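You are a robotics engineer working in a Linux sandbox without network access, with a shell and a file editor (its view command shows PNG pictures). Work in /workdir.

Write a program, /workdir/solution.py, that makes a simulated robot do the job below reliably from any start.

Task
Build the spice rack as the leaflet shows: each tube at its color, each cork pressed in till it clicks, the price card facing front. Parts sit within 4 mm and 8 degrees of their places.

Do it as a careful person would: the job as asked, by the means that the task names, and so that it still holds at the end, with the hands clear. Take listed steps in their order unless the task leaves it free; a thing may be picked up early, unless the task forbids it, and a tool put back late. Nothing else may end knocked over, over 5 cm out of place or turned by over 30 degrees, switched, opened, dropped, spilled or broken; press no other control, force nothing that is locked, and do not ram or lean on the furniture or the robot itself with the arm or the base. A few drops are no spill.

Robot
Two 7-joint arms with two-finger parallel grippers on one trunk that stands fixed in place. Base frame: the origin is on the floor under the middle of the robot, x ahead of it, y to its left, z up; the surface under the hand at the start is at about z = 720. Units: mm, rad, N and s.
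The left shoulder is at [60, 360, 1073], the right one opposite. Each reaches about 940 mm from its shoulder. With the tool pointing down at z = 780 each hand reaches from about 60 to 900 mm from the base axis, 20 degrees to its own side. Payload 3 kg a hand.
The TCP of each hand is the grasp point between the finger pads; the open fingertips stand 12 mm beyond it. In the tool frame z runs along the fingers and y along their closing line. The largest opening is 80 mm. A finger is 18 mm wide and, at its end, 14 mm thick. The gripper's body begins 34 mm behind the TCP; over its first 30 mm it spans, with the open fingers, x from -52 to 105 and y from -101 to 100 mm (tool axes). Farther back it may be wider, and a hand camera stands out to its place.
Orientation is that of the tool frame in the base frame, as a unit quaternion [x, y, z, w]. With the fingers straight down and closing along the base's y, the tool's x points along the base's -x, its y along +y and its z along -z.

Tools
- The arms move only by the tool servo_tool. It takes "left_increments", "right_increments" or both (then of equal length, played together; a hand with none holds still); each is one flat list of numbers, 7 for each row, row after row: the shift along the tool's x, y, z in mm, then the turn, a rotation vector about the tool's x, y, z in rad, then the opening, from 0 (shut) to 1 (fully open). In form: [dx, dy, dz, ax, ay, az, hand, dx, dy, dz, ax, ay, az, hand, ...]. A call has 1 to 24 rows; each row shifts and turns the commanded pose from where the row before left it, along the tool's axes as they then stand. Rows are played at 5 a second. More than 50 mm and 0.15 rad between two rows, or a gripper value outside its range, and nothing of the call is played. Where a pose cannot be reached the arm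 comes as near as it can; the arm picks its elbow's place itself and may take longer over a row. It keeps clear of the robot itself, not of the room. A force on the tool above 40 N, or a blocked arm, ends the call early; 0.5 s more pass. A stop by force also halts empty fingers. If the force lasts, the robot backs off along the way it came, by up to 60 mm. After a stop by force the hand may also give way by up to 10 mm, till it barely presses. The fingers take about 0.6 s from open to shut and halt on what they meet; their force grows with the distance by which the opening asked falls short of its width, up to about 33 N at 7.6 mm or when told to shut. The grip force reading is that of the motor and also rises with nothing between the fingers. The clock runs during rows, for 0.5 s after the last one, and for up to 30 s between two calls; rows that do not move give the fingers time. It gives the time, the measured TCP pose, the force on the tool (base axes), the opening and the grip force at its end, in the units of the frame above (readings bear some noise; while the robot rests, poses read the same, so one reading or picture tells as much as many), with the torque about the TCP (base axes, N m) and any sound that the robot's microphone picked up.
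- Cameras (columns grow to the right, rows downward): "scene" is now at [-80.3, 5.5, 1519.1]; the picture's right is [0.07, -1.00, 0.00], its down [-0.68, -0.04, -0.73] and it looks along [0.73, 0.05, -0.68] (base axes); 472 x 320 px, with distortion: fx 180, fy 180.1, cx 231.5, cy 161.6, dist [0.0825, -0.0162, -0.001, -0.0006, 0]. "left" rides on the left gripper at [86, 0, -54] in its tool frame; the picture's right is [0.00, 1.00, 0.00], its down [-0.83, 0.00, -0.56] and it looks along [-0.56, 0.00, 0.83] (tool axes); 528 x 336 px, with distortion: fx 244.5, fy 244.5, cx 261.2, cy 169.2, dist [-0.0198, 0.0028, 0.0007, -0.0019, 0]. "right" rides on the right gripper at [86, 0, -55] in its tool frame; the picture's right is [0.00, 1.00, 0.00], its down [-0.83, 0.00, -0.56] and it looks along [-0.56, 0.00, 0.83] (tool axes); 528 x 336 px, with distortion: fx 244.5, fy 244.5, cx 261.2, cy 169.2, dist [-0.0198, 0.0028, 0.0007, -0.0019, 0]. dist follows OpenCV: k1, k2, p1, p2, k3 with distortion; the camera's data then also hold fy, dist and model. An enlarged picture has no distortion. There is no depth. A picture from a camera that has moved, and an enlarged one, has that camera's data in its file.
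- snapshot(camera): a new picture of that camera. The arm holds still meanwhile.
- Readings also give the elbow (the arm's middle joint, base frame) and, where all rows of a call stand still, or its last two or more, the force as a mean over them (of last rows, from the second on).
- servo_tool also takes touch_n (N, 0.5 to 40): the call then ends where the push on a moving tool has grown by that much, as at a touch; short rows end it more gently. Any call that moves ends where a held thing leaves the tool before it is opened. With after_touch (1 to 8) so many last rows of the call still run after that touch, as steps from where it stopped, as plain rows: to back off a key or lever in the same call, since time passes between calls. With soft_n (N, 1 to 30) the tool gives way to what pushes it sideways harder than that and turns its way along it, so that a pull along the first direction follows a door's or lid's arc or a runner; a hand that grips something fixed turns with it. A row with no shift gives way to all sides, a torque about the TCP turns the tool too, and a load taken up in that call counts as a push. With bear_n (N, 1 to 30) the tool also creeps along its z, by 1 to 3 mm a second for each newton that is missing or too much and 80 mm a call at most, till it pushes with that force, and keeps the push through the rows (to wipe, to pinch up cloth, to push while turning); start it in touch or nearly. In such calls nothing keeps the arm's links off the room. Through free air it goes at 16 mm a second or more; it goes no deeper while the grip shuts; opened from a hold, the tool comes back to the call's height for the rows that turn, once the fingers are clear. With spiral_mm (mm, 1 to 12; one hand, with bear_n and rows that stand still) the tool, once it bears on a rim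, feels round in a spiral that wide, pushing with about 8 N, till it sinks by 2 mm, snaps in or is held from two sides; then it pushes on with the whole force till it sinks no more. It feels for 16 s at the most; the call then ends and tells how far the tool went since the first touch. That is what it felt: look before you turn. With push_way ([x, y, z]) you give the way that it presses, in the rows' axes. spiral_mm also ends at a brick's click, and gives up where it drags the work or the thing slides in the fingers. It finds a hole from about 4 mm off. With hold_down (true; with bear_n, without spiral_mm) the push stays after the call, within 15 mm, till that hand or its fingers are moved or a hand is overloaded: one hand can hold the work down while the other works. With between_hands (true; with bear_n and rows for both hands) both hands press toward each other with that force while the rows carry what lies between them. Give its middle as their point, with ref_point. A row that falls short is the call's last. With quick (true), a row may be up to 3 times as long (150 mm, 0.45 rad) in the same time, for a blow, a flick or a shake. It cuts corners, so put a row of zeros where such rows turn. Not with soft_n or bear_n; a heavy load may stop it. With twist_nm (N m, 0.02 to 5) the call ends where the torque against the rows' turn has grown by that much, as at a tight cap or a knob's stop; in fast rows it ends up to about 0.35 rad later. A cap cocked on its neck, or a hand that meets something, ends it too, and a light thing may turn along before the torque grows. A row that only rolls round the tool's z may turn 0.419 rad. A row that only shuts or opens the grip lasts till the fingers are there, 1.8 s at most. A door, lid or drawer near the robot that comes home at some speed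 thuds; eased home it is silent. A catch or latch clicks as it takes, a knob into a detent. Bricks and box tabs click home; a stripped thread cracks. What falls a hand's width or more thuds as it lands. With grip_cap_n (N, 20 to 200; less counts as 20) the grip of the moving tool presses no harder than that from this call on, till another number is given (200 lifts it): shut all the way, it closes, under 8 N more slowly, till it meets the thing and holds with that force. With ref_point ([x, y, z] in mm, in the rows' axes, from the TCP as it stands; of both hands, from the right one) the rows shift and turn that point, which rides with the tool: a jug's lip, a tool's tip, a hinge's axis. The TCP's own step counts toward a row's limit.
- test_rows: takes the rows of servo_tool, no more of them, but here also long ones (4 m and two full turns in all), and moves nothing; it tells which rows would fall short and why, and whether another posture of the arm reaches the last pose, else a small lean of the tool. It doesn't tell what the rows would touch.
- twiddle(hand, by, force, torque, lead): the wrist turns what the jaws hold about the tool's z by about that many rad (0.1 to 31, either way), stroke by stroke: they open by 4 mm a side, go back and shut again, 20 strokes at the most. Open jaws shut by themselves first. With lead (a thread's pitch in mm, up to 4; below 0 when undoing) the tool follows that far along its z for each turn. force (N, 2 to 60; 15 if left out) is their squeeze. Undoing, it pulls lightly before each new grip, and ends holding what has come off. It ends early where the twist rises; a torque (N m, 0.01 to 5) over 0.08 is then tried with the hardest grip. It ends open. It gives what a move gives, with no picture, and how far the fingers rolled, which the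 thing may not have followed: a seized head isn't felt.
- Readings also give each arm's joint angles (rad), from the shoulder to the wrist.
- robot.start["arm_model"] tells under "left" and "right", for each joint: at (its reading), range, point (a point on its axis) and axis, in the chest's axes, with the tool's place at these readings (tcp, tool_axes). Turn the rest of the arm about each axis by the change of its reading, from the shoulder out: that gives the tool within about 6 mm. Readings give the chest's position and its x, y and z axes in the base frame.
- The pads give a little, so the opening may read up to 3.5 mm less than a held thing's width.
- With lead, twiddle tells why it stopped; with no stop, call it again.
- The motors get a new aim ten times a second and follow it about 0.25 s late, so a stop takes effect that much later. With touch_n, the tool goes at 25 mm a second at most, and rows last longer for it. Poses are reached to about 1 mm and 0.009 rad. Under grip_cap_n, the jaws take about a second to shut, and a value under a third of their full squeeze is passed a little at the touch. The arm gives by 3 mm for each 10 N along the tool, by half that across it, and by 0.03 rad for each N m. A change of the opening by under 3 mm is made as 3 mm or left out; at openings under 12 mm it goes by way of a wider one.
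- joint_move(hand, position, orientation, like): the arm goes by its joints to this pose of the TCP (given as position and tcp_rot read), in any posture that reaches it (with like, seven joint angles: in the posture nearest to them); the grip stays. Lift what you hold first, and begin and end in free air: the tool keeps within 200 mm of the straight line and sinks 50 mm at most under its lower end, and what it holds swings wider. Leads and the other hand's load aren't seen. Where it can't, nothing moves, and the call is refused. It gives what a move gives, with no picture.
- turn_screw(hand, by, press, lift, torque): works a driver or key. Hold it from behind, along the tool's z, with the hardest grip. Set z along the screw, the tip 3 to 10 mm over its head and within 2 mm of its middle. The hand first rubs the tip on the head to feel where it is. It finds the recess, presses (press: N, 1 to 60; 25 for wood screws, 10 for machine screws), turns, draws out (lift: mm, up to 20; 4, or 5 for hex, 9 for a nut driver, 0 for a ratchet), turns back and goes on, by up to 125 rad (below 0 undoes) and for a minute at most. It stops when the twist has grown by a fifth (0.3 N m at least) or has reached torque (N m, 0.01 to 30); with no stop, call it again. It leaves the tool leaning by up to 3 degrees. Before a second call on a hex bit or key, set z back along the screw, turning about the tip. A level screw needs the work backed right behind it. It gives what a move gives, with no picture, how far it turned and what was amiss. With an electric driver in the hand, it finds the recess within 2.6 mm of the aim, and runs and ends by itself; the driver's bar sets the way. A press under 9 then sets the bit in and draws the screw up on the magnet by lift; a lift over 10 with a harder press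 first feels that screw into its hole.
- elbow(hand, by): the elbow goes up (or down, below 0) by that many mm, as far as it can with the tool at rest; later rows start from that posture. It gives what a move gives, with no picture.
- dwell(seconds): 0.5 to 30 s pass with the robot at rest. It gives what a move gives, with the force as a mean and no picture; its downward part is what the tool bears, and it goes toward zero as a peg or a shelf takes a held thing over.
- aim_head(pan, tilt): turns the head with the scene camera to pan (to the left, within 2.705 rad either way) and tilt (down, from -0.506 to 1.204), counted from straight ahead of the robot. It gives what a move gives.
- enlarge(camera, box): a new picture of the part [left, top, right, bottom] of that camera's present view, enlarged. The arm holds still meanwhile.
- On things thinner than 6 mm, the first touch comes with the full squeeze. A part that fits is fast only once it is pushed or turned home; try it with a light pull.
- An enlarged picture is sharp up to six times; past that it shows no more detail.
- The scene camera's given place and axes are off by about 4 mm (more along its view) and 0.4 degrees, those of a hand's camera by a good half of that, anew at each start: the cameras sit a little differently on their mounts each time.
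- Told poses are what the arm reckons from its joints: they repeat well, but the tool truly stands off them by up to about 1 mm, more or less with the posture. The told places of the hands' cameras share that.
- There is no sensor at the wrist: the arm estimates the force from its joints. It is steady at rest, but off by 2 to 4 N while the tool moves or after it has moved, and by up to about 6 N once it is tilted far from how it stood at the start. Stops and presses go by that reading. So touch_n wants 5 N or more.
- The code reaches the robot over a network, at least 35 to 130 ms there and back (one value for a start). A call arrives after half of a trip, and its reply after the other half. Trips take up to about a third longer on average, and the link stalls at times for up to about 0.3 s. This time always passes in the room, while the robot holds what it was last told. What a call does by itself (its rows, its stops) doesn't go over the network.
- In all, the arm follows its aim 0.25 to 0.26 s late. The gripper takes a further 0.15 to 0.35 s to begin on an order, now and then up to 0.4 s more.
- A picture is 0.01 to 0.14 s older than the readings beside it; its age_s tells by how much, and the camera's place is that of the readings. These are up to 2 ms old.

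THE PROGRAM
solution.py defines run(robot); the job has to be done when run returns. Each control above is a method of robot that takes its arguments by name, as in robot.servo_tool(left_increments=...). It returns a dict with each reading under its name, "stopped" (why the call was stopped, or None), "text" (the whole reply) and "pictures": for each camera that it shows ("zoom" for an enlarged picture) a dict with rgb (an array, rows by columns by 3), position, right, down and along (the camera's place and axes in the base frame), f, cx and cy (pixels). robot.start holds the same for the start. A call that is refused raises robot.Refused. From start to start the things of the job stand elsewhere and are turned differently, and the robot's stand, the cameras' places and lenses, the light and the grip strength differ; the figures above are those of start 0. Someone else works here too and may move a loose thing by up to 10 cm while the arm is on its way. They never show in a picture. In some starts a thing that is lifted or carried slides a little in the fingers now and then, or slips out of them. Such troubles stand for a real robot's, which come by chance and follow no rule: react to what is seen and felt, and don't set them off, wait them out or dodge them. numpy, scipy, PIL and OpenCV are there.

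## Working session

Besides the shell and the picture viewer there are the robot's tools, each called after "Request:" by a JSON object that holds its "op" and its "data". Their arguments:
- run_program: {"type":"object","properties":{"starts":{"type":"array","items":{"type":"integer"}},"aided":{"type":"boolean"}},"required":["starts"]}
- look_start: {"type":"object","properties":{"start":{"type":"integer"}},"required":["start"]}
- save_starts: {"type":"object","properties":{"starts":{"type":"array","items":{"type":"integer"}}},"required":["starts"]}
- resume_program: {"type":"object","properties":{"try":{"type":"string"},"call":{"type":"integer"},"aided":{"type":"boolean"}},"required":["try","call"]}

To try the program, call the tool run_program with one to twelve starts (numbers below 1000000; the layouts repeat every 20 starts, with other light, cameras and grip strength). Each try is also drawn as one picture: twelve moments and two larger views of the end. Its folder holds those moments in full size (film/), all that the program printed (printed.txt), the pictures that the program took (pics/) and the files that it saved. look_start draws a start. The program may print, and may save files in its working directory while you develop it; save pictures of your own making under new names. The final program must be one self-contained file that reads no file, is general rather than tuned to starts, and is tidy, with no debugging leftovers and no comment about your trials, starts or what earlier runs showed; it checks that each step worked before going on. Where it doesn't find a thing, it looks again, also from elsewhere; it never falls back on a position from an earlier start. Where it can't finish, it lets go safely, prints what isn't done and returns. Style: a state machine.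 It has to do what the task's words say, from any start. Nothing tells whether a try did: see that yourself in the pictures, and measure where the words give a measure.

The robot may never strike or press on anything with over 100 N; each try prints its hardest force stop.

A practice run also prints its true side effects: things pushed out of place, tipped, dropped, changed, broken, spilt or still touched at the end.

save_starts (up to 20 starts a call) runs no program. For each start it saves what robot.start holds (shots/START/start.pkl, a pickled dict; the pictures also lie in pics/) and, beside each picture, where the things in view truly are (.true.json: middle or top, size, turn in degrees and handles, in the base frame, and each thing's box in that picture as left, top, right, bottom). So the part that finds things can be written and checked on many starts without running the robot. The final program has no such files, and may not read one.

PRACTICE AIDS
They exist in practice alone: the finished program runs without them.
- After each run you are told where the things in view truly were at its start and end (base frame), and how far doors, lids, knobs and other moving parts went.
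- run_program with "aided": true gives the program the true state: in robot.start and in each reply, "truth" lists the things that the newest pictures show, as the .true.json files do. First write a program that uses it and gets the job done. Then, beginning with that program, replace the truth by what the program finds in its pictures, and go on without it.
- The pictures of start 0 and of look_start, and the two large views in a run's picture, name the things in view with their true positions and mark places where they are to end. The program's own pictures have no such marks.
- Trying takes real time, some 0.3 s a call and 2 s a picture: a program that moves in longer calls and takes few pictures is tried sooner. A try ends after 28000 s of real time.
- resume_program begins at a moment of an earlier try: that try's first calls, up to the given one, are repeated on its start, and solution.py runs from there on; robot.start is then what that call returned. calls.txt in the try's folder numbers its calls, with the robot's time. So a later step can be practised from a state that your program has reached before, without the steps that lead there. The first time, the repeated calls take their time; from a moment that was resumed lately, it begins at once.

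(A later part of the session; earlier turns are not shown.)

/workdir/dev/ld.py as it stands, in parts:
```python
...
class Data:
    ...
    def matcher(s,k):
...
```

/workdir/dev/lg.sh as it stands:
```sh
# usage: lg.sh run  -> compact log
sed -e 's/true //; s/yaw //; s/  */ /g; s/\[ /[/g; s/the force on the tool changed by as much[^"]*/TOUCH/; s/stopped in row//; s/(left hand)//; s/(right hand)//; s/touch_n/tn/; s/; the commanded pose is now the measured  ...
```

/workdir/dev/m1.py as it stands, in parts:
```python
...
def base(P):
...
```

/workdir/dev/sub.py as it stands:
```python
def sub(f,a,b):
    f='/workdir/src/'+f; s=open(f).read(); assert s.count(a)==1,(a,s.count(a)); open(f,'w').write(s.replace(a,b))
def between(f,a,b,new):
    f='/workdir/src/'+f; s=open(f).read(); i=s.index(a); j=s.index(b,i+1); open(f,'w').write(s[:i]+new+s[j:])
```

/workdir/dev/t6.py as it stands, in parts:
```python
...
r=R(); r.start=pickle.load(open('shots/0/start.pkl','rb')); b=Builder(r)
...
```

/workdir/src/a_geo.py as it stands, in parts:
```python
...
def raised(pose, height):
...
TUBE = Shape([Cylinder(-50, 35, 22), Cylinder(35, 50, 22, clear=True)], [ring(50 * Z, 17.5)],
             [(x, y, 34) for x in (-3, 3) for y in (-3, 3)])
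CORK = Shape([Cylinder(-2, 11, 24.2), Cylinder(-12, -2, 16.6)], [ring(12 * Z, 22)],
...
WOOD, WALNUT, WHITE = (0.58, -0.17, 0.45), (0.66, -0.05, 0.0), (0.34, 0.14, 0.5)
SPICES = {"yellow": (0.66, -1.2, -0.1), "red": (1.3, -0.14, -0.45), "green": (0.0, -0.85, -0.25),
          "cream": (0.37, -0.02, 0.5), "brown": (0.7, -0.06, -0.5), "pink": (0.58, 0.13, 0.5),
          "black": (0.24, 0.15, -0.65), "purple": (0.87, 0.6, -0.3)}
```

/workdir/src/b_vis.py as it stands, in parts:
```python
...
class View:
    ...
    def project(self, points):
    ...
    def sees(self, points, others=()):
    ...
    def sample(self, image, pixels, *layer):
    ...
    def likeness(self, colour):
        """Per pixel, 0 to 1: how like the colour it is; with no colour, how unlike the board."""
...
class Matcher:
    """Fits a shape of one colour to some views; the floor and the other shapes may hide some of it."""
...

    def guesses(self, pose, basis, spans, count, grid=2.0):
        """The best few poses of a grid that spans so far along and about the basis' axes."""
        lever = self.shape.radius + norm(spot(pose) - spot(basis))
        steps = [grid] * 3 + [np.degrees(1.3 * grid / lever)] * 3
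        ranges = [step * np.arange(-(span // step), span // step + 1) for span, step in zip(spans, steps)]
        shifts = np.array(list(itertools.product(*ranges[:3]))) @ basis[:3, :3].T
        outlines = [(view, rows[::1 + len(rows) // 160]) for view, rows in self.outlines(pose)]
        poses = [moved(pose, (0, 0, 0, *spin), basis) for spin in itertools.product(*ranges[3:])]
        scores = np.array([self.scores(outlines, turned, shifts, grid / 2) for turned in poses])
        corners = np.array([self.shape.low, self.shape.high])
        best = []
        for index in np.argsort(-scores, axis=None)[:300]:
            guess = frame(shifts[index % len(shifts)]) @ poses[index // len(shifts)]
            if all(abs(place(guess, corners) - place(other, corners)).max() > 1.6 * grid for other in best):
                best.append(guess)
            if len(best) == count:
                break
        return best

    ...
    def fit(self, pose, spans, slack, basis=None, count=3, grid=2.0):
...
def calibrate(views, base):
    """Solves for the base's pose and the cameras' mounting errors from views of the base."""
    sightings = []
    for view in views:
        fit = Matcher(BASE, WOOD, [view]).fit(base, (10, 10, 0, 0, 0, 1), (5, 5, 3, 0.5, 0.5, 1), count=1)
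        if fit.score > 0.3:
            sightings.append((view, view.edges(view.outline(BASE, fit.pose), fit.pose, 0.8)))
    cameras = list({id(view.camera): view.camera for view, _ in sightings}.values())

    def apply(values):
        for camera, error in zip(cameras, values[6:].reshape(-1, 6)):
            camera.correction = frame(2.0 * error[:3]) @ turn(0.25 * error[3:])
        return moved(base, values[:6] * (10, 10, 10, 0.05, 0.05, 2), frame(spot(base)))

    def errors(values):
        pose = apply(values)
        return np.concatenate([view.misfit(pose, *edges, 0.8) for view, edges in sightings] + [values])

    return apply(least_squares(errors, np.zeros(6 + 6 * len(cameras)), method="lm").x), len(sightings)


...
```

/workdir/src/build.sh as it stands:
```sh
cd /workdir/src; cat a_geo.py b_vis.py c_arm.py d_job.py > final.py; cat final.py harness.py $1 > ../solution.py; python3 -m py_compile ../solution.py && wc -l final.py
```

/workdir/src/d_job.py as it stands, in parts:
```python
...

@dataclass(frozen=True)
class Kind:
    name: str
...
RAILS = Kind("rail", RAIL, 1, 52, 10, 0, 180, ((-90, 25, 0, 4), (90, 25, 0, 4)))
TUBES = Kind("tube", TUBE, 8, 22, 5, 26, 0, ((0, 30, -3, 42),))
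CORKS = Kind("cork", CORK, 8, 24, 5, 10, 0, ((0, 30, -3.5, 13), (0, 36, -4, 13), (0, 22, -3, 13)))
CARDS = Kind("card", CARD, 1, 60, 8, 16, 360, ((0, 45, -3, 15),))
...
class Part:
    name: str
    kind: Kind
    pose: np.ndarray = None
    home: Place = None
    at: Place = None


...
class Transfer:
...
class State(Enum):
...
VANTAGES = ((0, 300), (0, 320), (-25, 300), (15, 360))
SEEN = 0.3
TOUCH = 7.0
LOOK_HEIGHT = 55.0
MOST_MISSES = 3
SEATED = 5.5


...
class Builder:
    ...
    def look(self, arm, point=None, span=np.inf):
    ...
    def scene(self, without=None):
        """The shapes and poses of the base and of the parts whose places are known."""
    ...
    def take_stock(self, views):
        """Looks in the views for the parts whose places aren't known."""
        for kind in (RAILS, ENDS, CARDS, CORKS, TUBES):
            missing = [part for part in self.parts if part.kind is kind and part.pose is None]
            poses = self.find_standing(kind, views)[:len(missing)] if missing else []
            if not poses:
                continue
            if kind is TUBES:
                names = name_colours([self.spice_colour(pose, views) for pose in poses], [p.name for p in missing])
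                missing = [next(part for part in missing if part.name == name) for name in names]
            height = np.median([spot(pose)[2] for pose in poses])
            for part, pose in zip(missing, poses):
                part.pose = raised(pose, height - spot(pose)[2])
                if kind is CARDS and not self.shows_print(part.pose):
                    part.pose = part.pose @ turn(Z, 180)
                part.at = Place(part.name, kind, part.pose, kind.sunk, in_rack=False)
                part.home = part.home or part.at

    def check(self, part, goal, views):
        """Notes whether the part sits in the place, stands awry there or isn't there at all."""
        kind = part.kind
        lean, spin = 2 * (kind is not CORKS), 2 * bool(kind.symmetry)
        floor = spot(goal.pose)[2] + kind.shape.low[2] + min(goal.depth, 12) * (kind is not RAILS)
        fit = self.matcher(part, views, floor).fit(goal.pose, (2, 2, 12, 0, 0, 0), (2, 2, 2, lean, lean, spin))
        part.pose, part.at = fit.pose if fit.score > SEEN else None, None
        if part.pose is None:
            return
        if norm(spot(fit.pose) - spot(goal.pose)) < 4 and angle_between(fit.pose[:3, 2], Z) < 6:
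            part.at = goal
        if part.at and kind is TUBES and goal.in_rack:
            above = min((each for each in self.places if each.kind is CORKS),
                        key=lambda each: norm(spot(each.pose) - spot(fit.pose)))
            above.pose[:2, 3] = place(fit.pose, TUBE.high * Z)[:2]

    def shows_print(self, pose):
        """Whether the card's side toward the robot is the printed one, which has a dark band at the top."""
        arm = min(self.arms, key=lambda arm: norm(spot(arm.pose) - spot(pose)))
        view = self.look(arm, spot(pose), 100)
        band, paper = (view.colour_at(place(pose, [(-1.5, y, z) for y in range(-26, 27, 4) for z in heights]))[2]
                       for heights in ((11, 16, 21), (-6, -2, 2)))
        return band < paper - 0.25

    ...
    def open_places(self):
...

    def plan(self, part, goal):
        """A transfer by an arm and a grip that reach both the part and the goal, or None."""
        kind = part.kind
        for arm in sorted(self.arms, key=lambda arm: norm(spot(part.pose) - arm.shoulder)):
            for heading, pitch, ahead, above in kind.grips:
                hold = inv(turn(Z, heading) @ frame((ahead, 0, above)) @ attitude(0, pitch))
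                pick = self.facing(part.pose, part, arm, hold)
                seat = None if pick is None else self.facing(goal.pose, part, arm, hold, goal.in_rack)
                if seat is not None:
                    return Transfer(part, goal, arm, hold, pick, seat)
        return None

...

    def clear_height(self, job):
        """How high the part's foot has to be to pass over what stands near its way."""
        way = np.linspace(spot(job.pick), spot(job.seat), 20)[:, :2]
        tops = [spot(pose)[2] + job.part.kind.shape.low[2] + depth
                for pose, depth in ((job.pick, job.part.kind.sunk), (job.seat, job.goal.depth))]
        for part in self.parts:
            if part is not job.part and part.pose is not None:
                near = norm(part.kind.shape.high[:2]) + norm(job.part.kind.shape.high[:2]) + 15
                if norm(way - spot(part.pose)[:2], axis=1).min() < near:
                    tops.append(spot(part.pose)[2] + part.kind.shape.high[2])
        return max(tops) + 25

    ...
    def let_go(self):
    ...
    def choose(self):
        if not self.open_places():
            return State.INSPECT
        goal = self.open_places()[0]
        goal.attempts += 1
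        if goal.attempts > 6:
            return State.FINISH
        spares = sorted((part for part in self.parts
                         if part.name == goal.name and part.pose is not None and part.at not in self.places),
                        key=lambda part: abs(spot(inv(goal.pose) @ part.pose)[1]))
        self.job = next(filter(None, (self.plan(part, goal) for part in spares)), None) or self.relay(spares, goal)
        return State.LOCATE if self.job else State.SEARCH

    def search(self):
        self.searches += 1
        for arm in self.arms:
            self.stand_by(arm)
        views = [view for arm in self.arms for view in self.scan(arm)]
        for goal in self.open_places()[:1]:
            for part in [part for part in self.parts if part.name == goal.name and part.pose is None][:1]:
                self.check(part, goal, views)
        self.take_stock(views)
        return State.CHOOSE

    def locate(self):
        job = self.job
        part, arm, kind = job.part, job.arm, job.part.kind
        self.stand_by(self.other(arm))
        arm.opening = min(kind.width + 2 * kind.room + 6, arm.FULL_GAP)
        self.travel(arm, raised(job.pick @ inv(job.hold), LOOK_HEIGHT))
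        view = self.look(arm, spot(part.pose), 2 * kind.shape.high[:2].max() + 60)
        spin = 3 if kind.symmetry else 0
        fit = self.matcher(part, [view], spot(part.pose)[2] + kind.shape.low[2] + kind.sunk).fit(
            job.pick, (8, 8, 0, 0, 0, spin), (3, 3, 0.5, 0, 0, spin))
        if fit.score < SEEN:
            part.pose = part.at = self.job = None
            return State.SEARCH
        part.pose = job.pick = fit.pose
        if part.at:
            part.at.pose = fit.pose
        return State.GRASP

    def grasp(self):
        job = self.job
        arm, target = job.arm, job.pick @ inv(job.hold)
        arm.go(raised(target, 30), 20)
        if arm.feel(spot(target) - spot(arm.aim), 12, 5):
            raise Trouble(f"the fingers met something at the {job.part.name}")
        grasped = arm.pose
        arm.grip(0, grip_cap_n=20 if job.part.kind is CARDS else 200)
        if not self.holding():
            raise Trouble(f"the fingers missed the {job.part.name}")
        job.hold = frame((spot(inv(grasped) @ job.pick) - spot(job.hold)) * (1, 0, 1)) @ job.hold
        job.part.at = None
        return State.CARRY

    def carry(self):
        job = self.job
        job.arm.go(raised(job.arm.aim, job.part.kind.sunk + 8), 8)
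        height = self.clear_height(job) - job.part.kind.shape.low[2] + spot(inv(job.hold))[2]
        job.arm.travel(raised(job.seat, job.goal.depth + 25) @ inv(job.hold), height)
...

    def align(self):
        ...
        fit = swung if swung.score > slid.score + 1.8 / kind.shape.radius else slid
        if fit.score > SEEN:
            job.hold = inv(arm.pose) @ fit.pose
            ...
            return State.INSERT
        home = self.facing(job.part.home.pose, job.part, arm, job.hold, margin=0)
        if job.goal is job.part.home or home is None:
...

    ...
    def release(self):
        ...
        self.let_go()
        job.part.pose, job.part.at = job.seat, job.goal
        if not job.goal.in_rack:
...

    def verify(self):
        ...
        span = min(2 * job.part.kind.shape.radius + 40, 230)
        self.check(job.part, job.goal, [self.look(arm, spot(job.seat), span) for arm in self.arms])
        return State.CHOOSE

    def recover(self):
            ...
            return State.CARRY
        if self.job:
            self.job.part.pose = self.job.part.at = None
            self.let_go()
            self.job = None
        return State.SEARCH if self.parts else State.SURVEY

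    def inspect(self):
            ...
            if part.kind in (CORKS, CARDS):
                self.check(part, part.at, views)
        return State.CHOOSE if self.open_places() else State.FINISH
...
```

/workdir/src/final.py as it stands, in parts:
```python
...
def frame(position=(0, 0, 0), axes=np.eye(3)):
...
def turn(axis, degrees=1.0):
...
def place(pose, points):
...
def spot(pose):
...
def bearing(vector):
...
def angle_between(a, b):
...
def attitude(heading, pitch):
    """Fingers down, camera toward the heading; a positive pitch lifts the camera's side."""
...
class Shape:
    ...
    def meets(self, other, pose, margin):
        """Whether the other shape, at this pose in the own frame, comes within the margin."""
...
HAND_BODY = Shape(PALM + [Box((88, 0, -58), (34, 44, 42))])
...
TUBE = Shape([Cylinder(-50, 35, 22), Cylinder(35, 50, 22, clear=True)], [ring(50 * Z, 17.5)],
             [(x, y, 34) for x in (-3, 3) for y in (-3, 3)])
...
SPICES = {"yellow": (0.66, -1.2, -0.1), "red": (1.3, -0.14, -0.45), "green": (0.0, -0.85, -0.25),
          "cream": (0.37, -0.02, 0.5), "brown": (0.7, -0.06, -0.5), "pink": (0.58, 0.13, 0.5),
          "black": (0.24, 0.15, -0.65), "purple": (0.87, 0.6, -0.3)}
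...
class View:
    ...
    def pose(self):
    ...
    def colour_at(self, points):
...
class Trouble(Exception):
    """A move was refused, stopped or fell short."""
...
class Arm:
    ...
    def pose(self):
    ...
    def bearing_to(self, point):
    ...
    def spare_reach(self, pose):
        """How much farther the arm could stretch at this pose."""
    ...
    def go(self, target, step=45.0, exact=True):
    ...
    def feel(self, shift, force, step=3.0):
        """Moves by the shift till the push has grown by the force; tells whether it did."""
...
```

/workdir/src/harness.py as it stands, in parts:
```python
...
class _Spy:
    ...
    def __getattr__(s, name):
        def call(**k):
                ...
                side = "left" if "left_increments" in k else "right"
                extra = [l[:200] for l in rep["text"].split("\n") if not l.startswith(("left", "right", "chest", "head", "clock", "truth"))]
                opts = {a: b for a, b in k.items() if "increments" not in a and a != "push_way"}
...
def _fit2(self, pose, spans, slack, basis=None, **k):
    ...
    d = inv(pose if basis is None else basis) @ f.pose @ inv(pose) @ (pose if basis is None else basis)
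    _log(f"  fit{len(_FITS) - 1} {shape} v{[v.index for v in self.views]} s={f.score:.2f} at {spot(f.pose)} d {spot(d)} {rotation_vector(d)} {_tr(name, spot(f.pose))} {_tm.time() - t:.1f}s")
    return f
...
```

```bash
cd /workdir; cat > /tmp/ed.py <<'E'
exec(open('/workdir/dev/sub.py').read())
sub('harness.py','''("left", "right", "chest",''','''("left", "right", "stops so far", "chest",''')
sub('b_vis.py','''    def guesses(self''','''    def share(self, pose):
        """How much of the shape's core has its colour, in the view that shows that best."""
        core = place(pose, self.shape.core)
        pairs = [(view, core[view.sees(core, self.others)]) for view in self.views]
        return max((view.sample(view.likeness(self.colour), view.project(points)).mean()
                    for view, points in pairs if len(points)), default=0.0)

    def guesses(self''')
E
python3 /tmp/ed.py; sh src/build.sh; sed -i 's/| grep -v "^ #.\*\\\[\\\]\$"/| sed "s,.stops so far[^N]*N.\\,* *,," | grep -v "^ #.*\\[\\]$"/' dev/lg.sh; cat dev/lg.sh | tail -c 200
cat > dev/t7.py <<'E'
exec(open('/workdir/dev/ld.py').read())
import collections
S=collections.defaultdict(list)
def shares(m,p):
    out=[]
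    for v in m.views:
        out.append(Matcher(m.shape,m.colour,[v],m.floor,m.others).share(p))
    return np.round(out,2).tolist()
for run in sys.argv[1:]:
    D=Data(run)
    for k,f in enumerate(D.fits):
        if f['state']=='survey': continue
        m=D.matcher(k)
        if f['state']=='search': print('search',f['shape'],round(f['score'],2),spot(f['out']),shares(m,f['out'])); continue
        S[f['state'],f['shape']].append((f['score'],m.share(f['out']),min(shares(m,f['out']))))
        if f['state']=='verify' and f['shape'] in('CORK','TUBE') and spot(f['pose'])[1]>-30:
            m.others=list(m.others)+[(m.shape,f['out'])]
            g=m.fit(frame((0,-34,0))@f['pose'],f['spans'],f['slack'])
            S['absent',f['shape']].append((g.score,m.share(g.pose),min(shares(m,g.pose))))
for k,v in sorted(S.items()): v=np.array(v); print(k,len(v),'min',v.min(0),'max',v.max(0))
E
python3 dev/t7.py 017_start7 017_start8
```

```text
1155 final.py
ed one//; s/ tool went since the first touch//' $(ls -d /workdir/runs/$1* | head -1)/log.txt | grep -v -e '^ part' -e '^ places' -e 'BASE' | sed "s,.stops so far[^N]*N.\,* *,," | grep -v "^ #.*\[\]$"
search CORK 0.37 [827.01 122.63 825.28] [0.0, 0.0, 0.03, 0.0, 0.0, 0.0, 0.0, 0.0]
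search CORK 0.38 [825.35 121.64 823.54] [0.0, 0.0, 0.0, 0.0, 0.0, 0.0, 0.0, 0.0]
search CORK 0.42 [826.17 121.06 823.53] [0.0, 0.0, 0.0, 0.0, 0.0, 0.0, 0.0, 0.0]
search CORK 0.37 [825.46 121.74 825.4 ] [0.0, 0.0, 0.01, 0.0, 0.0, 0.0, 0.01, 0.0]
search CORK 0.37 [826.82 122.54 823.97] [0.0, 0.0, 0.0, 0.0, 0.0, 0.0, 0.0, 0.0]
search CORK 0.3 [824.23 121.91 825.87] [0.0, 0.0, 0.02, 0.0, 0.0, 0.0, 0.01, 0.0]
search CORK 0.4 [824.49 120.3  823.23] [0.0, 0.0, 0.0, 0.0, 0.0, 0.0, 0.0, 0.0]
search CORK 0.41 [824.54 119.75 825.37] [0.0, 0.0, 0.01, 0.0, 0.0, 0.0, 0.02, 0.0]
search CORK 0.29 [822.18 121.93 825.64] [0.0, 0.0, 0.07, 0.0, 0.0, 0.0, 0.0, 0.0]
search CORK 0.3 [823.54 122.58 835.54] [0.0, 0.0, 0.06, 0.0, 0.0, 0.0, 0.0, 0.0]
('absent', 'CORK') 4 min [0.29 0.   0.  ] max [0.37 0.64 0.02]
('absent', 'TUBE') 14 min [0.28 0.01 0.01] max [0.37 0.65 0.48]
('align', 'CORK') 16 min [0.37 0.99 0.48] max [0.66 1.   0.99]
('align', 'END') 8 min [0.31 0.78 0.53] max [0.71 0.99 0.78]
('align', 'RAIL') 4 min [0.69 0.99 0.44] max [0.71 0.99 0.49]
('align', 'TUBE') 32 min [0.44 0.11 0.  ] max [0.59 1.   0.98]
('locate', 'CORK') 18 min [0.3 0.  0. ] max [0.72 1.   1.  ]
('locate', 'END') 4 min [0.75 0.79 0.79] max [0.85 0.95 0.95]
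('locate', 'RAIL') 2 min [0.87 0.99 0.99] max [0.87 0.99 0.99]
('locate', 'TUBE') 16 min [0.46 0.19 0.19] max [0.68 0.99 0.99]
('verify', 'CORK') 8 min [0.5  0.99 0.96] max [0.67 1.   1.  ]
('verify', 'END') 4 min [0.59 0.87 0.62] max [0.68 0.99 0.81]
('verify', 'RAIL') 2 min [0.7  0.99 0.81] max [0.78 0.99 0.83]
('verify', 'TUBE') 16 min [0.46 0.29 0.02] max [0.6 1.  0.8]
```

```bash
cd /workdir; cat > dev/t8.py <<'E'
exec(open('/workdir/dev/ld.py').read())
import collections
S=collections.defaultdict(list)
for run in sys.argv[1:]:
    D=Data(run)
    for k,f in enumerate(D.fits):
        if f['shape']!='TUBE' or f['state'] not in('locate','verify'): continue
        m=D.matcher(k)
        for i,v in enumerate(m.views):
            S[f['name'],f['state'][0]+str(i)].append(v.colour_at(place(f['out'],TUBE.core if i==0 else [(0,0,z) for z in (24,27,30)])))
for n in SPICES:
    print(n,SPICES[n])
    for s in ('l0','v0','v1'): print('   ',s,' '.join(str(np.round(c,2)) for c in S[n,s]).replace('  ',' '))
E
python3 dev/t8.py 017_start7 017_start8 013_start0 013_start1 013_start2 | cut -c1-130
```

```text
yellow (0.66, -1.2, -0.1)
    l0 [ 0.65 -0.8  0.2 ] [ 0.63 -0.79 0.12] [ 0.65 -0.82 0.26] [ 0.64 -0.81 0.39] [ 0.66 -0.87 0.16]
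    v0 [ 0.65 -0.92 0.18] [ 0.62 -0.65 0.41] [ 0.66 -0.8  0.18]
    v1 [ 0.72 -0.95 -0.19] [ 0.72 -0.88 -0.14] [ 0.75 -1.02 -0.22]
red (1.3, -0.14, -0.45)
    l0 [ 1.4  0.05 -0.31] [ 1.38 0.03 -0.24] [ 1.36 0.06 -0.21] [1.32 0.07 0. ] [ 1.39 0.06 -0.18]
    v0 [ 1.43 0.02 -0.27] [ 1.17 0.11 -0.02] [ 1.35 0.07 -0.2 ]
    v1 [ 1.2 -0.11 -0.57] [ 1.22 -0.06 -0.44] [ 1.24 -0.14 -0.44]
green (0.0, -0.85, -0.25)
    l0 [-0.  -0.63 0.04] [-0.01 -0.7 -0.13] [-0.01 -0.63 -0.06] [ 0.  -0.59 0.18] [ 0.01 -0.65 0.07]
    v0 [-0.03 -0.73 -0.17] [ 0.03 -0.51 0.21] [ 0.01 -0.62 0.06]
    v1 [ 0.12 -0.72 -0.42] [ 0.12 -0.69 -0.25] [ 0.12 -0.76 -0.34]
cream (0.37, -0.02, 0.5)
    l0 [0.39 0.03 0.66] [0.39 0.05 0.5 ] [0.4 0.03 0.57] [0.41 0.03 0.85] [0.41 0.05 0.67]
    v0 [0.4 0.03 0.67] [0.39 0.06 0.81] [0.42 0.05 0.73]
    v1 [ 0.46 -0.06 0.22] [ 0.46 -0.05 0.33] [ 0.49 -0.05 0.37]
brown (0.7, -0.06, -0.5)
    l0 [ 0.69 -0.02 -0.37] [ 0.7 -0.01 -0.41] [ 0.68 0.  -0.48] [ 0.66 0.04 -0.12] [ 0.69 0.01 -0.34]
    v0 [ 0.69 -0.01 -0.45] [ 0.64 0.05 -0.32] [ 0.68 0.03 -0.34]
    v1 [ 0.67 -0.09 -0.65] [ 0.66 -0.04 -0.39] [ 0.71 -0.11 -0.53]
pink (0.58, 0.13, 0.5)
    l0 [0.58 0.17 0.64] [0.58 0.17 0.56] [0.58 0.17 0.59] [0.57 0.18 0.8 ] [0.59 0.19 0.68]
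    v0 [0.58 0.16 0.65] [0.56 0.18 0.82] [0.59 0.18 0.75]
    v1 [0.63 0.11 0.22] [0.63 0.12 0.43] [0.68 0.1 0.36]
black (0.24, 0.15, -0.65)
    l0 [ 0.35 0.25 -0.57] [ 0.34 0.24 -0.58] [ 0.35 0.24 -0.55] [ 0.37 0.23 -0.22] [ 0.37 0.25 -0.44]
    v0 [ 0.34 0.24 -0.52] [ 0.36 0.23 -0.39] [ 0.37 0.24 -0.51]
    v1 [ 0.45 0.08 -0.76] [ 0.42 0.12 -0.41] [ 0.48 0.03 -0.62]
purple (0.87, 0.6, -0.3)
    l0 [ 1.05 0.83 -0.23] [ 1.05 0.84 -0.49] [ 1.07 0.85 -0.37] [ 0.99 0.75 -0.06] [ 1.03 0.82 -0.25]
    v0 [ 0.99 0.77 -0.18] [ 0.95 0.74 -0.17] [ 1.02 0.79 -0.17]
    v1 [ 0.79 0.46 -0.52] [ 0.77 0.46 -0.32] [ 0.89 0.46 -0.37]
```

```bash
cd /workdir; cat > /tmp/ed.py <<'E'
exec(open('/workdir/dev/sub.py').read())
between('b_vis.py','    def share(self','    def guesses','''    def share(self, pose):
        """How much of what the views show of the shape's core has its colour."""
        core = place(pose, self.shape.core)
        likeness = np.concatenate([view.sample(view.likeness(self.colour), view.project(core[view.sees(core, self.others)]))
                                   for view in self.views])
        return likeness.mean() if len(likeness) else 0.0

    def confirms(self, fit):
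        return fit.score > SEEN and self.share(fit.pose) > 0.5

''')
sub('b_vis.py','''@dataclass
class Camera:''','''SEEN = 0.3    # the least score of an outline that is really there


@dataclass
class Camera:''')
sub('b_vis.py','if fit.score > 0.3:','if fit.score > SEEN:')
sub('d_job.py','SEEN = 0.3\n','')
between('a_geo.py','SPICES = {','\n\n' if False else '"purple": (0.87','''SPICES = {"yellow": (0.68, -0.92, 0.0), "red": (1.3, -0.03, -0.35), "green": (0.04, -0.7, -0.15),
          "cream": (0.42, 0.0, 0.55), "brown": (0.69, -0.03, -0.45), "pink": (0.6, 0.15, 0.55),
          "black": (0.35, 0.18, -0.6), ''')
sub('a_geo.py','"purple": (0.87, 0.6, -0.3)','"purple": (0.92, 0.65, -0.3)')
sub('a_geo.py','[(x, y, 34) for x in','[(x, y, 31) for x in')
sub('d_job.py','''        fit = self.matcher(part, views, floor).fit(goal.pose, (2, 2, 12, 0, 0, 0), (2, 2, 2, lean, lean, spin))
        part.pose, part.at = fit.pose if fit.score > SEEN else None, None
''','''        matcher = self.matcher(part, views, floor)
        fit = matcher.fit(raised(goal.pose, 5), (2, 2, 8, 0, 0, 0), (2, 2, 2, lean, lean, spin))
        part.pose, part.at = fit.pose if matcher.confirms(fit) else None, None
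''')
between('d_job.py','''        fit = self.matcher(part, [view], spot''','''            part.pose = part.at = self.job''','''        matcher = self.matcher(part, [view], spot(part.pose)[2] + kind.shape.low[2] + kind.sunk)
        fit = matcher.fit(job.pick, (8, 8, 0, 0, 0, spin), (3, 3, 0.5, 0, 0, spin))
        if not matcher.confirms(fit):
''')
sub('d_job.py','''((0, 30, -3.5, 13), (0, 36, -4, 13), (0, 22, -3, 13))''','''((0, 30, 0, 15.5), (0, 36, -1, 15.5), (0, 22, 1, 15.5))''')
sub('d_job.py','''        arm.go(raised(target, 30), 20)
        if arm.feel(spot(target) - spot(arm.aim), 12, 5):
            raise Trouble(f"the fingers met something at the {job.part.name}")
''','''        arm.go(raised(target, 30), 20)
        touched = arm.feel(spot(target) - spot(arm.aim), 10, 3)
        if touched and norm(spot(arm.pose) - spot(target)) > 3:
            raise Trouble(f"the fingers met something at the {job.part.name}")
''')
sub('d_job.py','''        if self.job:
            self.job.part.pose = self.job.part.at = None
            self.let_go()
            self.job = None
        return State.SEARCH if self.parts else State.SURVEY''','''        if self.job:
            self.let_go()
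            self.job = None
        return State.CHOOSE if self.parts else State.SURVEY''')
sub('d_job.py','''        job.part.at = None
        return State.CARRY''','''        job.part.pose = job.part.at = None
        return State.CARRY''')
sub('harness.py','''f"  fit{len(_FITS) - 1} {shape} v{[v.index for v in self.views]} s={f.score:.2f} at''','''f"  fit{len(_FITS) - 1} {shape} v{[v.index for v in self.views]} s={f.score:.2f}/{self.share(f.pose):.2f} at''')
E
python3 /tmp/ed.py; sh src/build.sh; python3 dev/t6.py | tail -12
sed -i "s/m.share(f\['out'\]),min(shares(m,f\['out'\]))/m.share(f['out'])/; s/m.share(g.pose),min(shares(m,g.pose))/m.share(g.pose)/; s/m=D.matcher(k)/m=D.matcher(k); m.colour=COLOURS[f['name']]/; /=='search'/d; s/f\['state'\]=='survey'/f['state'] in('survey','search')/" dev/t7.py; python3 dev/t7.py 017_start7 013_start0 013_start1 013_start2; python3 dev/t3.py 2>&1 | tail -1
```

```text
1161 final.py
cork   left  [ 747. -155.  744.] -> [824. 189. 837.] pitch 30 reach 8 98 body 4 15 fingers 8 5 0.0s
cork   right [ 812. -155.  744.] -> [ 747. -155.  744.] pitch 30 reach 93 153 body 10 4 fingers 6 5 0.1s
cork   left  [ 747. -155.  744.] -> [824. 155. 837.] pitch 30 reach 8 83 body 4 15 fingers 8 5 0.0s
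cork   right [ 747. -207.  744.] -> [ 747. -155.  744.] pitch 30 reach 165 153 body 7 4 fingers 5 15 0.1s
cork   left  [ 747. -155.  744.] -> [824. 121. 837.] pitch 30 reach 8 76 body 4 15 fingers 15 5 0.0s
cork   right [ 812. -207.  744.] -> [824.  87. 837.] pitch 36 reach 112 12 body 8 15 fingers 4 1 0.0s
cork   right [ 747. -259.  744.] -> [824.  53. 837.] pitch 30 reach 174 17 body 13 15 fingers 5 1 0.0s
cork   right [ 812. -259.  744.] -> [824.  19. 837.] pitch 30 reach 113 31 body 13 15 fingers 5 1 0.0s
cork   right [ 747. -311.  744.] -> [824. -15. 837.] pitch 30 reach 180 44 body 15 15 fingers 15 1 0.0s
cork   right [ 812. -311.  744.] -> [824. -49. 837.] pitch 30 reach 118 62 body 15 15 fingers 15 -1 0.0s
card   right [ 667. -175.  754.] -> [782.  70. 760.] pitch 45 reach 243 47 body 15 7 fingers 15 12 0.0s
State.INSPECTTraceback (most recent call last):
  File "/workdir/dev/t7.py", line 13, in <module>
    m=D.matcher(k); m.colour=COLOURS[f['name']]
                             ~~~~~~~^^^^^^^^^^^
KeyError: 'none'
```

```bash
cd /workdir; cat > /tmp/ed.py <<'E'
exec(open('/workdir/dev/sub.py').read())
between('d_job.py','    def plan(self','    def clear_height','''    def plan(self, spares, goal):
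        """The transfer of one of the parts to the goal, or on its way there, that leaves the most room."""
        for margin in range(6, 0, -1):
            job = self.transfer(spares, goal, margin) or self.relay(spares, goal, margin)
            if job:
                return job
        return None

    def transfer(self, spares, goal, margin):
        """A transfer by an arm and a grip that reach both the part and the goal, or None."""
        for part in spares:
            for arm in sorted(self.arms, key=lambda arm: norm(spot(part.pose) - arm.shoulder)):
                for heading, pitch, ahead, above in part.kind.grips:
                    hold = inv(turn(Z, heading) @ frame((ahead, 0, above)) @ attitude(0, pitch))
                    pick = self.facing(part.pose, part, arm, hold, margin)
                    seat = None if pick is None else self.facing(goal.pose, part, arm, hold, margin, goal.in_rack)
                    if seat is not None:
                        return Transfer(part, goal, arm, hold, pick, seat)
        return None

    def relay(self, spares, goal, margin):
        """A transfer to an empty holder from which the other arm can take the part on to the goal."""
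        taken = [part.at for part in self.parts]
        homes = [part.home for part in self.parts if part.name == goal.name and part.home and part.home not in taken]
        onward = (home for home in homes if self.transfer([Part(goal.name, goal.kind, home.pose)], goal, margin))
        return next(filter(None, (self.transfer(spares, home, margin) for home in onward)), None)

    def within_reach(self, arm, pose, part, margin):
        """Whether the arm gets to the pose with its hand clear of the other parts, both by the margin."""
        return arm.spare_reach(pose) > 2 * margin and not any(
            HAND_BODY.meets(shape, inv(pose) @ other, margin) for shape, other in self.scene(part))

    def facing(self, pose, part, arm, hold, margin, in_rack=False):
        """The same pose, turned within the part's symmetry so that the arm can hold it there, or None."""
        symmetry = part.kind.symmetry
        spin = arm.bearing_to(spot(pose)) - bearing(pose[:3, 0])
        if symmetry:
            spins = [symmetry * round(spin / symmetry)]
        elif in_rack:
            spins = bearing(self.base[:3, 0]) - bearing(pose[:3, 0]) - arm.sign * np.array(BETWEEN_TUBES)
        else:
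            spins = spin + np.array([0, 6, -6, 12, -12, 20, -20, 30, -30])
        poses = (pose @ turn(Z, spin) for spin in spins)
        return next((pose for pose in poses if self.within_reach(arm, pose @ inv(hold), part, margin)), None)

''')
sub('d_job.py','''next(filter(None, (self.plan(part, goal) for part in spares)), None) or self.relay(spares, goal)''','self.plan(spares, goal)')
sub('d_job.py','job.part, arm, job.hold, margin=0)','job.part, arm, job.hold, 0)')
sub('d_job.py','MOST_MISSES = 3\n','MOST_MISSES = 3\nBETWEEN_TUBES = (55, 45)    # headings at which the fingers pass the next tubes in the row\n')
sub('d_job.py','''((0, 30, 0, 15.5), (0, 36, -1, 15.5), (0, 22, 1, 15.5))''','''((0, 30, -1.5, 15.5), (0, 36, -2, 15.5), (0, 22, 0, 15.5))''')
E
python3 /tmp/ed.py; sh src/build.sh; python3 dev/t6.py
sed -i "s/m.colour=COLOURS\[f\['name'\]\]/m.colour=COLOURS.get(f['name']) or min(SPICES.values(),key=lambda c:norm(np.subtract(c,f['colour']))) if f['shape']=='TUBE' else f['colour']/" dev/t7.py; python3 dev/t7.py 017_start7 013_start0 013_start1 013_start2
```

```text
1168 final.py
end    left  [672. 305. 767.] -> [824. -82. 772.] pitch 40 reach 273 12 body 15 15 fingers 15 15 0.0s
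end    left  [672. 375. 767.] -> [824. 222. 772.] pitch 12 reach 224 63 body 14 7 fingers 15 15 0.0s
rail   left  [677.  70. 745.] -> [824.  70. 801.] pitch 25 reach 138 11 body 15 15 fingers 15 15 0.0s
yellow left  [857. 393. 779.] -> [824. 189. 785.] pitch 30 reach 93 87 body 7 15 fingers -1 6 0.0s
red    left  [767. 341. 779.] -> [824. 155. 785.] pitch 30 reach 182 82 body 15 9 fingers 0 0 0.0s
green  left  [857. 289. 779.] -> [824. 121. 785.] pitch 30 reach 90 75 body 6 9 fingers -1 0 0.0s
cream  left  [767. 445. 779.] -> [824.  87. 785.] pitch 30 reach 177 66 body 15 9 fingers -1 0 0.0s
brown  left  [767. 289. 779.] -> [824.  53. 785.] pitch 30 reach 179 56 body 13 9 fingers 15 0 0.0s
pink   left  [857. 341. 779.] -> [824.  19. 785.] pitch 30 reach 94 44 body 15 9 fingers 15 0 0.0s
black  left  [767. 393. 779.] -> [824. -15. 785.] pitch 30 reach 181 32 body 15 9 fingers 15 0 0.0s
purple left  [857. 445. 779.] -> [824. -49. 785.] pitch 30 reach 89 18 body 15 9 fingers 15 0 0.0s
cork   left  [ 747. -155.  744.] -> [824. 189. 837.] pitch 30 reach 17 89 body 3 15 fingers 4 5 0.5s
cork   right [ 812. -155.  744.] -> [ 747. -155.  744.] pitch 30 reach 95 153 body 4 3 fingers 5 5 0.5s
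cork   left  [ 747. -155.  744.] -> [824. 155. 837.] pitch 30 reach 17 84 body 3 15 fingers 4 4 0.4s
cork   right [ 747. -207.  744.] -> [ 747. -155.  744.] pitch 30 reach 167 153 body 5 3 fingers 5 15 0.5s
cork   left  [ 747. -155.  744.] -> [824. 121. 837.] pitch 30 reach 17 77 body 3 15 fingers 15 4 0.3s
cork   right [ 812. -207.  744.] -> [824.  87. 837.] pitch 36 reach 113 13 body 8 15 fingers 5 2 0.0s
cork   right [ 747. -259.  744.] -> [824.  53. 837.] pitch 30 reach 176 18 body 12 15 fingers 6 2 0.0s
cork   right [ 812. -259.  744.] -> [824.  19. 837.] pitch 30 reach 115 32 body 14 15 fingers 5 2 0.0s
cork   right [ 747. -311.  744.] -> [824. -15. 837.] pitch 30 reach 181 45 body 15 15 fingers 15 2 0.0s
cork   right [ 812. -311.  744.] -> [824. -49. 837.] pitch 30 reach 120 57 body 15 15 fingers 15 2 0.0s
card   right [ 667. -175.  754.] -> [782.  70. 760.] pitch 45 reach 243 47 body 15 7 fingers 15 12 0.0s
State.INSPECT
('absent', 'CORK') 7 min [0.21 0.  ] max [0.4  0.93]
('absent', 'TUBE') 28 min [0.26 0.  ] max [0.42 0.55]
('align', 'CORK') 36 min [0.51 0.79] max [0.68 1.  ]
('align', 'END') 19 min [0.31 0.73] max [0.83 0.93]
('align', 'RAIL') 5 min [0.66 0.42] max [0.74 0.57]
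('align', 'TUBE') 44 min [0.37 0.3 ] max [0.59 0.99]
('locate', 'CORK') 19 min [0.3 0. ] max [0.77 1.  ]
('locate', 'END') 8 min [0.77 0.79] max [0.85 0.97]
('locate', 'RAIL') 4 min [0.85 0.97] max [0.87 0.99]
('locate', 'TUBE') 32 min [0.43 0.52] max [0.68 1.  ]
('verify', 'CORK') 11 min [0.5  0.96] max [0.82 1.  ]
('verify', 'END') 8 min [0.56 0.83] max [0.69 0.9 ]
('verify', 'RAIL') 4 min [0.72 0.65] max [0.78 0.89]
('verify', 'TUBE') 32 min [0.44 0.32] max [0.63 0.99]
```

```bash
cd /workdir; cat >> dev/t7.py <<'E'
for k in (('absent','CORK'),('absent','TUBE')): print(k,sorted(np.round(S[k],2).tolist(),key=lambda r:-r[1])[:5])
for k in (('verify','TUBE'),('locate','TUBE')): print(k,sorted(np.round(S[k],2).tolist(),key=lambda r:r[1])[:6])
E
sed -i "s/S\[f\['state'\],f\['shape'\]\].append((f\['score'\],m.share(f\['out'\])))/S[f['state'],f['shape']].append((f['score'],m.share(f['out']),(list(SPICES)+[f['name']]).index(f['name'])))/" dev/t7.py; python3 dev/t7.py 017_start7 013_start0 013_start1 013_start2 | tail -4
cat > /tmp/t.py <<'E'
__name__='x'
exec(open('dev/t6.py').read())
for p,e in zip(b.parts[:11],b.places): p.pose=e.pose
c=b.parts[11]; L=b.arms[0]
for pitch in (22,25,27,30,33):
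  for ahead in (-1.5,):
    hold=inv(frame((ahead,0,15.5))@attitude(0,pitch))
    print(pitch,[(h,round(L.spare_reach(T)),margin(HAND_BODY,T,c)) for h in (-45,-37,-31,-28,-25,-22) for T in [c.pose@turn(Z,h)@inv(hold)]], 'R',[(h,margin(HAND_BODY,T,c)) for h in (5,16,25) for T in [c.pose@turn(Z,h)@inv(hold)]])
E
python3 /tmp/t.py
```

```text
('absent', 'CORK') [[0.4, 0.93], [0.3, 0.9], [0.3, 0.03], [0.32, 0.0], [0.36, 0.0]]
('absent', 'TUBE') [[0.32, 0.55], [0.35, 0.49], [0.32, 0.49], [0.3, 0.48], [0.35, 0.34]]
('verify', 'TUBE') [[0.45, 0.32, 7.0], [0.56, 0.57, 8.0], [0.63, 0.57, 0.0], [0.47, 0.6, 7.0], [0.51, 0.67, 0.0], [0.58, 0.67, 4.0]]
('locate', 'TUBE') [[0.56, 0.52, 0.0], [0.5, 0.54, 4.0], [0.56, 0.55, 1.0], [0.49, 0.56, 2.0], [0.44, 0.56, 7.0], [0.46, 0.62, 7.0]]
22 [(-45, 4, -1), (-37, 4, -1), (-31, 4, -1), (-28, 4, 1), (-25, 3, 5), (-22, 2, 7)] R [(5, 8), (16, 7), (25, 8)]
25 [(-45, 10, -1), (-37, 10, -1), (-31, 10, -1), (-28, 9, 2), (-25, 9, 6), (-22, 8, 5)] R [(5, 6), (16, 5), (25, 6)]
27 [(-45, 13, -1), (-37, 14, -1), (-31, 14, -1), (-28, 13, 3), (-25, 12, 5), (-22, 12, 4)] R [(5, 5), (16, 4), (25, 4)]
30 [(-45, 18, -1), (-37, 19, -1), (-31, 18, 1), (-28, 18, 5), (-25, 17, 3), (-22, 16, 2)] R [(5, 3), (16, 2), (25, 3)]
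33 [(-45, 22, -1), (-37, 23, -1), (-31, 22, 3), (-28, 22, 5), (-25, 21, 3), (-22, 21, 0)] R [(5, 1), (16, 0), (25, 0)]
```

```bash
cd /workdir; cat > /tmp/ed.py <<'E'
exec(open('/workdir/dev/sub.py').read())
sub('b_vis.py','self.share(fit.pose) > 0.5','self.share(fit.pose) > 0.2')
sub('d_job.py','spins = spin + np.array([0, 6, -6, 12, -12, 20, -20, 30, -30])','spins = spin + np.array(sorted(range(-30, 31, 3), key=abs))')
between('d_job.py','    def check(self','    def shows_print','''    def sight(self, part, goal, views):
        """The part's pose if the views show it in the place, seated or not; else None."""
        kind = part.kind
        lean, spin = 2 * (kind is not CORKS), 2 * bool(kind.symmetry)
        floor = spot(goal.pose)[2] + kind.shape.low[2] + min(goal.depth, 12) * (kind is not RAILS)
        matcher = self.matcher(part, views, floor)
        fit = matcher.fit(raised(goal.pose, 5), (2, 2, 8, 0, 0, 0), (2, 2, 2, lean, lean, spin))
        return fit.pose if matcher.confirms(fit) else None

    def check(self, part, views):
        """Takes the part off the list of the placed ones unless the views show it seated."""
        seat = part.at.pose
        part.pose = self.sight(part, part.at, views)
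        if part.pose is None or norm(spot(part.pose) - spot(seat)) > 4 or angle_between(part.pose[:3, 2], Z) > 6:
            part.at = None

''')
sub('d_job.py','''        self.check(job.part, job.goal, [self.look(arm, spot(job.seat), span) for arm in self.arms])
''','''        self.check(job.part, [self.look(arm, spot(job.seat), span) for arm in self.arms])
        if job.part.kind is TUBES and job.part.at in self.places:
            mouth = place(job.part.pose, TUBE.high * Z)
            cork = min((each for each in self.places if each.kind is CORKS), key=lambda each: norm(spot(each.pose) - mouth))
            cork.pose[:2, 3] = mouth[:2]
''')
sub('d_job.py','self.check(part, part.at, views)','self.check(part, views)')
sub('d_job.py','''        for goal in self.open_places()[:1]:
            for part in [part for part in self.parts if part.name == goal.name and part.pose is None][:1]:
                self.check(part, goal, views)
        self.take_stock(views)
''','''        self.take_stock(views)
        goal = self.open_places()[0]
        for part in [part for part in self.parts if part.name == goal.name and part.pose is None][:1]:
            part.pose, part.sunk = self.sight(part, goal, views), goal.depth
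''')
sub('d_job.py','''    at: Place = None''','''    at: Place = None
    sunk: float = 0.0''')
sub('d_job.py','''                part.pose = raised(pose, height - spot(pose)[2])
''','''                part.pose, part.sunk = raised(pose, height - spot(pose)[2]), kind.sunk
''')
sub('d_job.py','job.part.pose, job.part.at = job.seat, job.goal','job.part.pose, job.part.at, job.part.sunk = job.seat, job.goal, job.goal.depth')
sub('d_job.py','job.arm.aim, job.part.kind.sunk + 8','job.arm.aim, job.part.sunk + 8')
sub('d_job.py','((job.pick, job.part.kind.sunk),','((job.pick, job.part.sunk),')
sub('d_job.py','''spot(part.pose)[2] + kind.shape.low[2] + kind.sunk)''','''spot(part.pose)[2] + kind.shape.low[2] + part.sunk)''')
E
python3 /tmp/ed.py; sh src/build.sh; python3 dev/t6.py | tail -13
```

```text
1172 final.py
purple left  [857. 445. 779.] -> [824. -49. 785.] pitch 30 reach 89 18 body 15 9 fingers 15 0 0.0s
cork   left  [ 747. -155.  744.] -> [824. 189. 837.] pitch 36 reach 26 98 body 6 15 fingers 4 5 0.1s
cork   right [ 812. -155.  744.] -> [ 747. -155.  744.] pitch 30 reach 95 150 body 6 6 fingers 5 7 0.2s
cork   left  [ 747. -155.  744.] -> [824. 155. 837.] pitch 36 reach 26 93 body 6 15 fingers 4 3 0.1s
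cork   right [ 747. -207.  744.] -> [ 747. -155.  744.] pitch 30 reach 166 150 body 8 6 fingers 5 15 0.2s
cork   left  [ 747. -155.  744.] -> [824. 121. 837.] pitch 36 reach 26 86 body 6 12 fingers 15 3 0.1s
cork   right [ 812. -207.  744.] -> [824.  87. 837.] pitch 36 reach 113 13 body 8 15 fingers 5 2 0.0s
cork   right [ 747. -259.  744.] -> [824.  53. 837.] pitch 30 reach 176 18 body 12 15 fingers 6 2 0.0s
cork   right [ 812. -259.  744.] -> [824.  19. 837.] pitch 30 reach 115 32 body 14 15 fingers 5 2 0.0s
cork   right [ 747. -311.  744.] -> [824. -15. 837.] pitch 30 reach 181 45 body 15 15 fingers 15 2 0.0s
cork   right [ 812. -311.  744.] -> [824. -49. 837.] pitch 30 reach 120 57 body 15 15 fingers 15 2 0.0s
card   right [ 667. -175.  754.] -> [782.  70. 760.] pitch 45 reach 243 47 body 15 7 fingers 15 12 0.0s
State.INSPECT
```

Request:
{"op": "run_program", "data": {"starts": [9,10], "aided": true}}

```text
start 9: the program ran to its end; ended at 847 s after 498 calls; force stops 0; side effects: none; picture: runs/018_start9/film.png
truly, at the start (base frame, mm): dark rack end middle [672.0, 305.0, 767.0], turned -90.0 degrees; dark rack end middle [672.0, 375.0, 767.0], turned -90.0 degrees; holed rack rail middle [677.0, 70.0, 745.0], turned -90.0 degrees; yellow turmeric tube middle [857.0, 393.0, 779.0], turned -90.0 degrees; red paprika tube middle [767.0, 341.0, 779.0], turned -90.0 degrees; green matcha tube middle [857.0, 289.0, 779.0], turned -90.0 degrees; cream garlic tube middle [767.0, 445.0, 779.0], turned -90.0 degrees; brown cacao tube middle [767.0, 289.0, 779.0], turned -90.0 degrees; pink rock salt tube middle [857.0, 341.0, 779.0], turned -90.0 degrees; black nigella tube middle [767.0, 393.0, 779.0], turned -90.0 degrees; purple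 beet tube middle [857.0, 445.0, 779.0], turned -90.0 degrees; spice price card middle [667.0, -175.0, 754.0], turned -90.0 degrees; cork stopper middle [747.0, -155.0, 744.0], turned 90.0 degrees; cork stopper middle [747.0, -207.0, 744.0], turned 90.0 degrees; cork stopper middle [747.0, -259.0, 744.0], turned 90.0 degrees; cork stopper middle [747.0, -311.0, 744.0], turned 90.0 degrees
truly, at the end (base frame, mm): dark rack end middle [825.0, -82.0, 772.0], turned -90.0 degrees; dark rack end middle [824.0, 223.0, 772.0], turned -90.0 degrees; holed rack rail middle [825.0, 70.0, 801.0], turned -90.0 degrees; yellow turmeric tube middle [823.0, 189.0, 785.0], turned -145.0 degrees; red paprika tube middle [825.0, 156.0, 785.0], turned -125.0 degrees; green matcha tube middle [823.0, 122.0, 785.0], turned -136.0 degrees; cream garlic tube middle [824.0, 87.0, 785.0], turned -158.0 degrees; brown cacao tube middle [824.0, 53.0, 785.0], turned -133.0 degrees; pink rock salt tube middle [824.0, 19.0, 785.0], turned -142.0 degrees; black nigella tube middle [825.0, -15.0, 785.0], turned -148.0 degrees; purple beet tube middle [825.0, -49.0, 785.0], turned -150.0 degrees; spice price card middle [781.0, 71.0, 760.0], turned -90.0 degrees; cork stopper middle [823.0, 189.0, 837.0], turned 65.0 degrees; cork stopper middle [823.0, 122.0, 837.0], turned 89.0 degrees; cork stopper middle [824.0, 53.0, 837.0], turned 135.0 degrees; cork stopper middle [825.0, -15.0, 837.0], turned 138.0 degrees
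the rack is built

start 10: the program ran to its end; ended at 1321 s after 699 calls; force stops 0; side effects: none; picture: runs/018_start10/film.png
truly, at the start (base frame, mm): dark rack end middle [672.0, 305.0, 767.0], turned -90.0 degrees; dark rack end middle [672.0, 375.0, 767.0], turned -90.0 degrees; holed rack rail middle [677.0, 70.0, 745.0], turned -90.0 degrees; yellow turmeric tube middle [857.0, 393.0, 779.0], turned -90.0 degrees; red paprika tube middle [767.0, 341.0, 779.0], turned -90.0 degrees; green matcha tube middle [857.0, 289.0, 779.0], turned -90.0 degrees; cream garlic tube middle [767.0, 445.0, 779.0], turned -90.0 degrees; brown cacao tube middle [767.0, 289.0, 779.0], turned -90.0 degrees; pink rock salt tube middle [857.0, 341.0, 779.0], turned -90.0 degrees; black nigella tube middle [767.0, 393.0, 779.0], turned -90.0 degrees; purple beet tube middle [857.0, 445.0, 779.0], turned -90.0 degrees; spice price card middle [667.0, -175.0, 754.0], turned -90.0 degrees; cork stopper middle [747.0, -155.0, 744.0], turned 90.0 degrees; cork stopper middle [747.0, -207.0, 744.0], turned 90.0 degrees; cork stopper middle [747.0, -259.0, 744.0], turned 90.0 degrees; cork stopper middle [747.0, -311.0, 744.0], turned 90.0 degrees
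truly, at the end (base frame, mm): dark rack end middle [827.0, -80.0, 772.0], turned -90.0 degrees; dark rack end middle [827.0, 224.0, 772.0], turned -90.0 degrees; holed rack rail middle [826.0, 71.0, 801.0], turned -90.0 degrees; yellow turmeric tube middle [826.0, 191.0, 785.0], turned -146.0 degrees; red paprika tube middle [827.0, 157.0, 785.0], turned -145.0 degrees; green matcha tube middle [827.0, 123.0, 785.0], turned -135.0 degrees; cream garlic tube middle [827.0, 89.0, 785.0], turned -147.0 degrees; brown cacao tube middle [827.0, 55.0, 785.0], turned -123.0 degrees; pink rock salt tube middle [827.0, 21.0, 785.0], turned -144.0 degrees; black nigella tube middle [827.0, -13.0, 785.0], turned -146.0 degrees; purple beet tube middle [827.0, -47.0, 785.0], turned -146.0 degrees; spice price card middle [667.0, -175.0, 754.0], turned -90.0 degrees; cork stopper middle [826.0, 191.0, 837.0], turned 67.0 degrees; cork stopper middle [827.0, 89.0, 837.0], turned 127.0 degrees; cork stopper middle [748.0, -259.0, 744.0], turned 87.0 degrees; cork stopper middle [747.0, -311.0, 744.0], turned 90.0 degrees
not done: cork, cork, cork, cork, card
```

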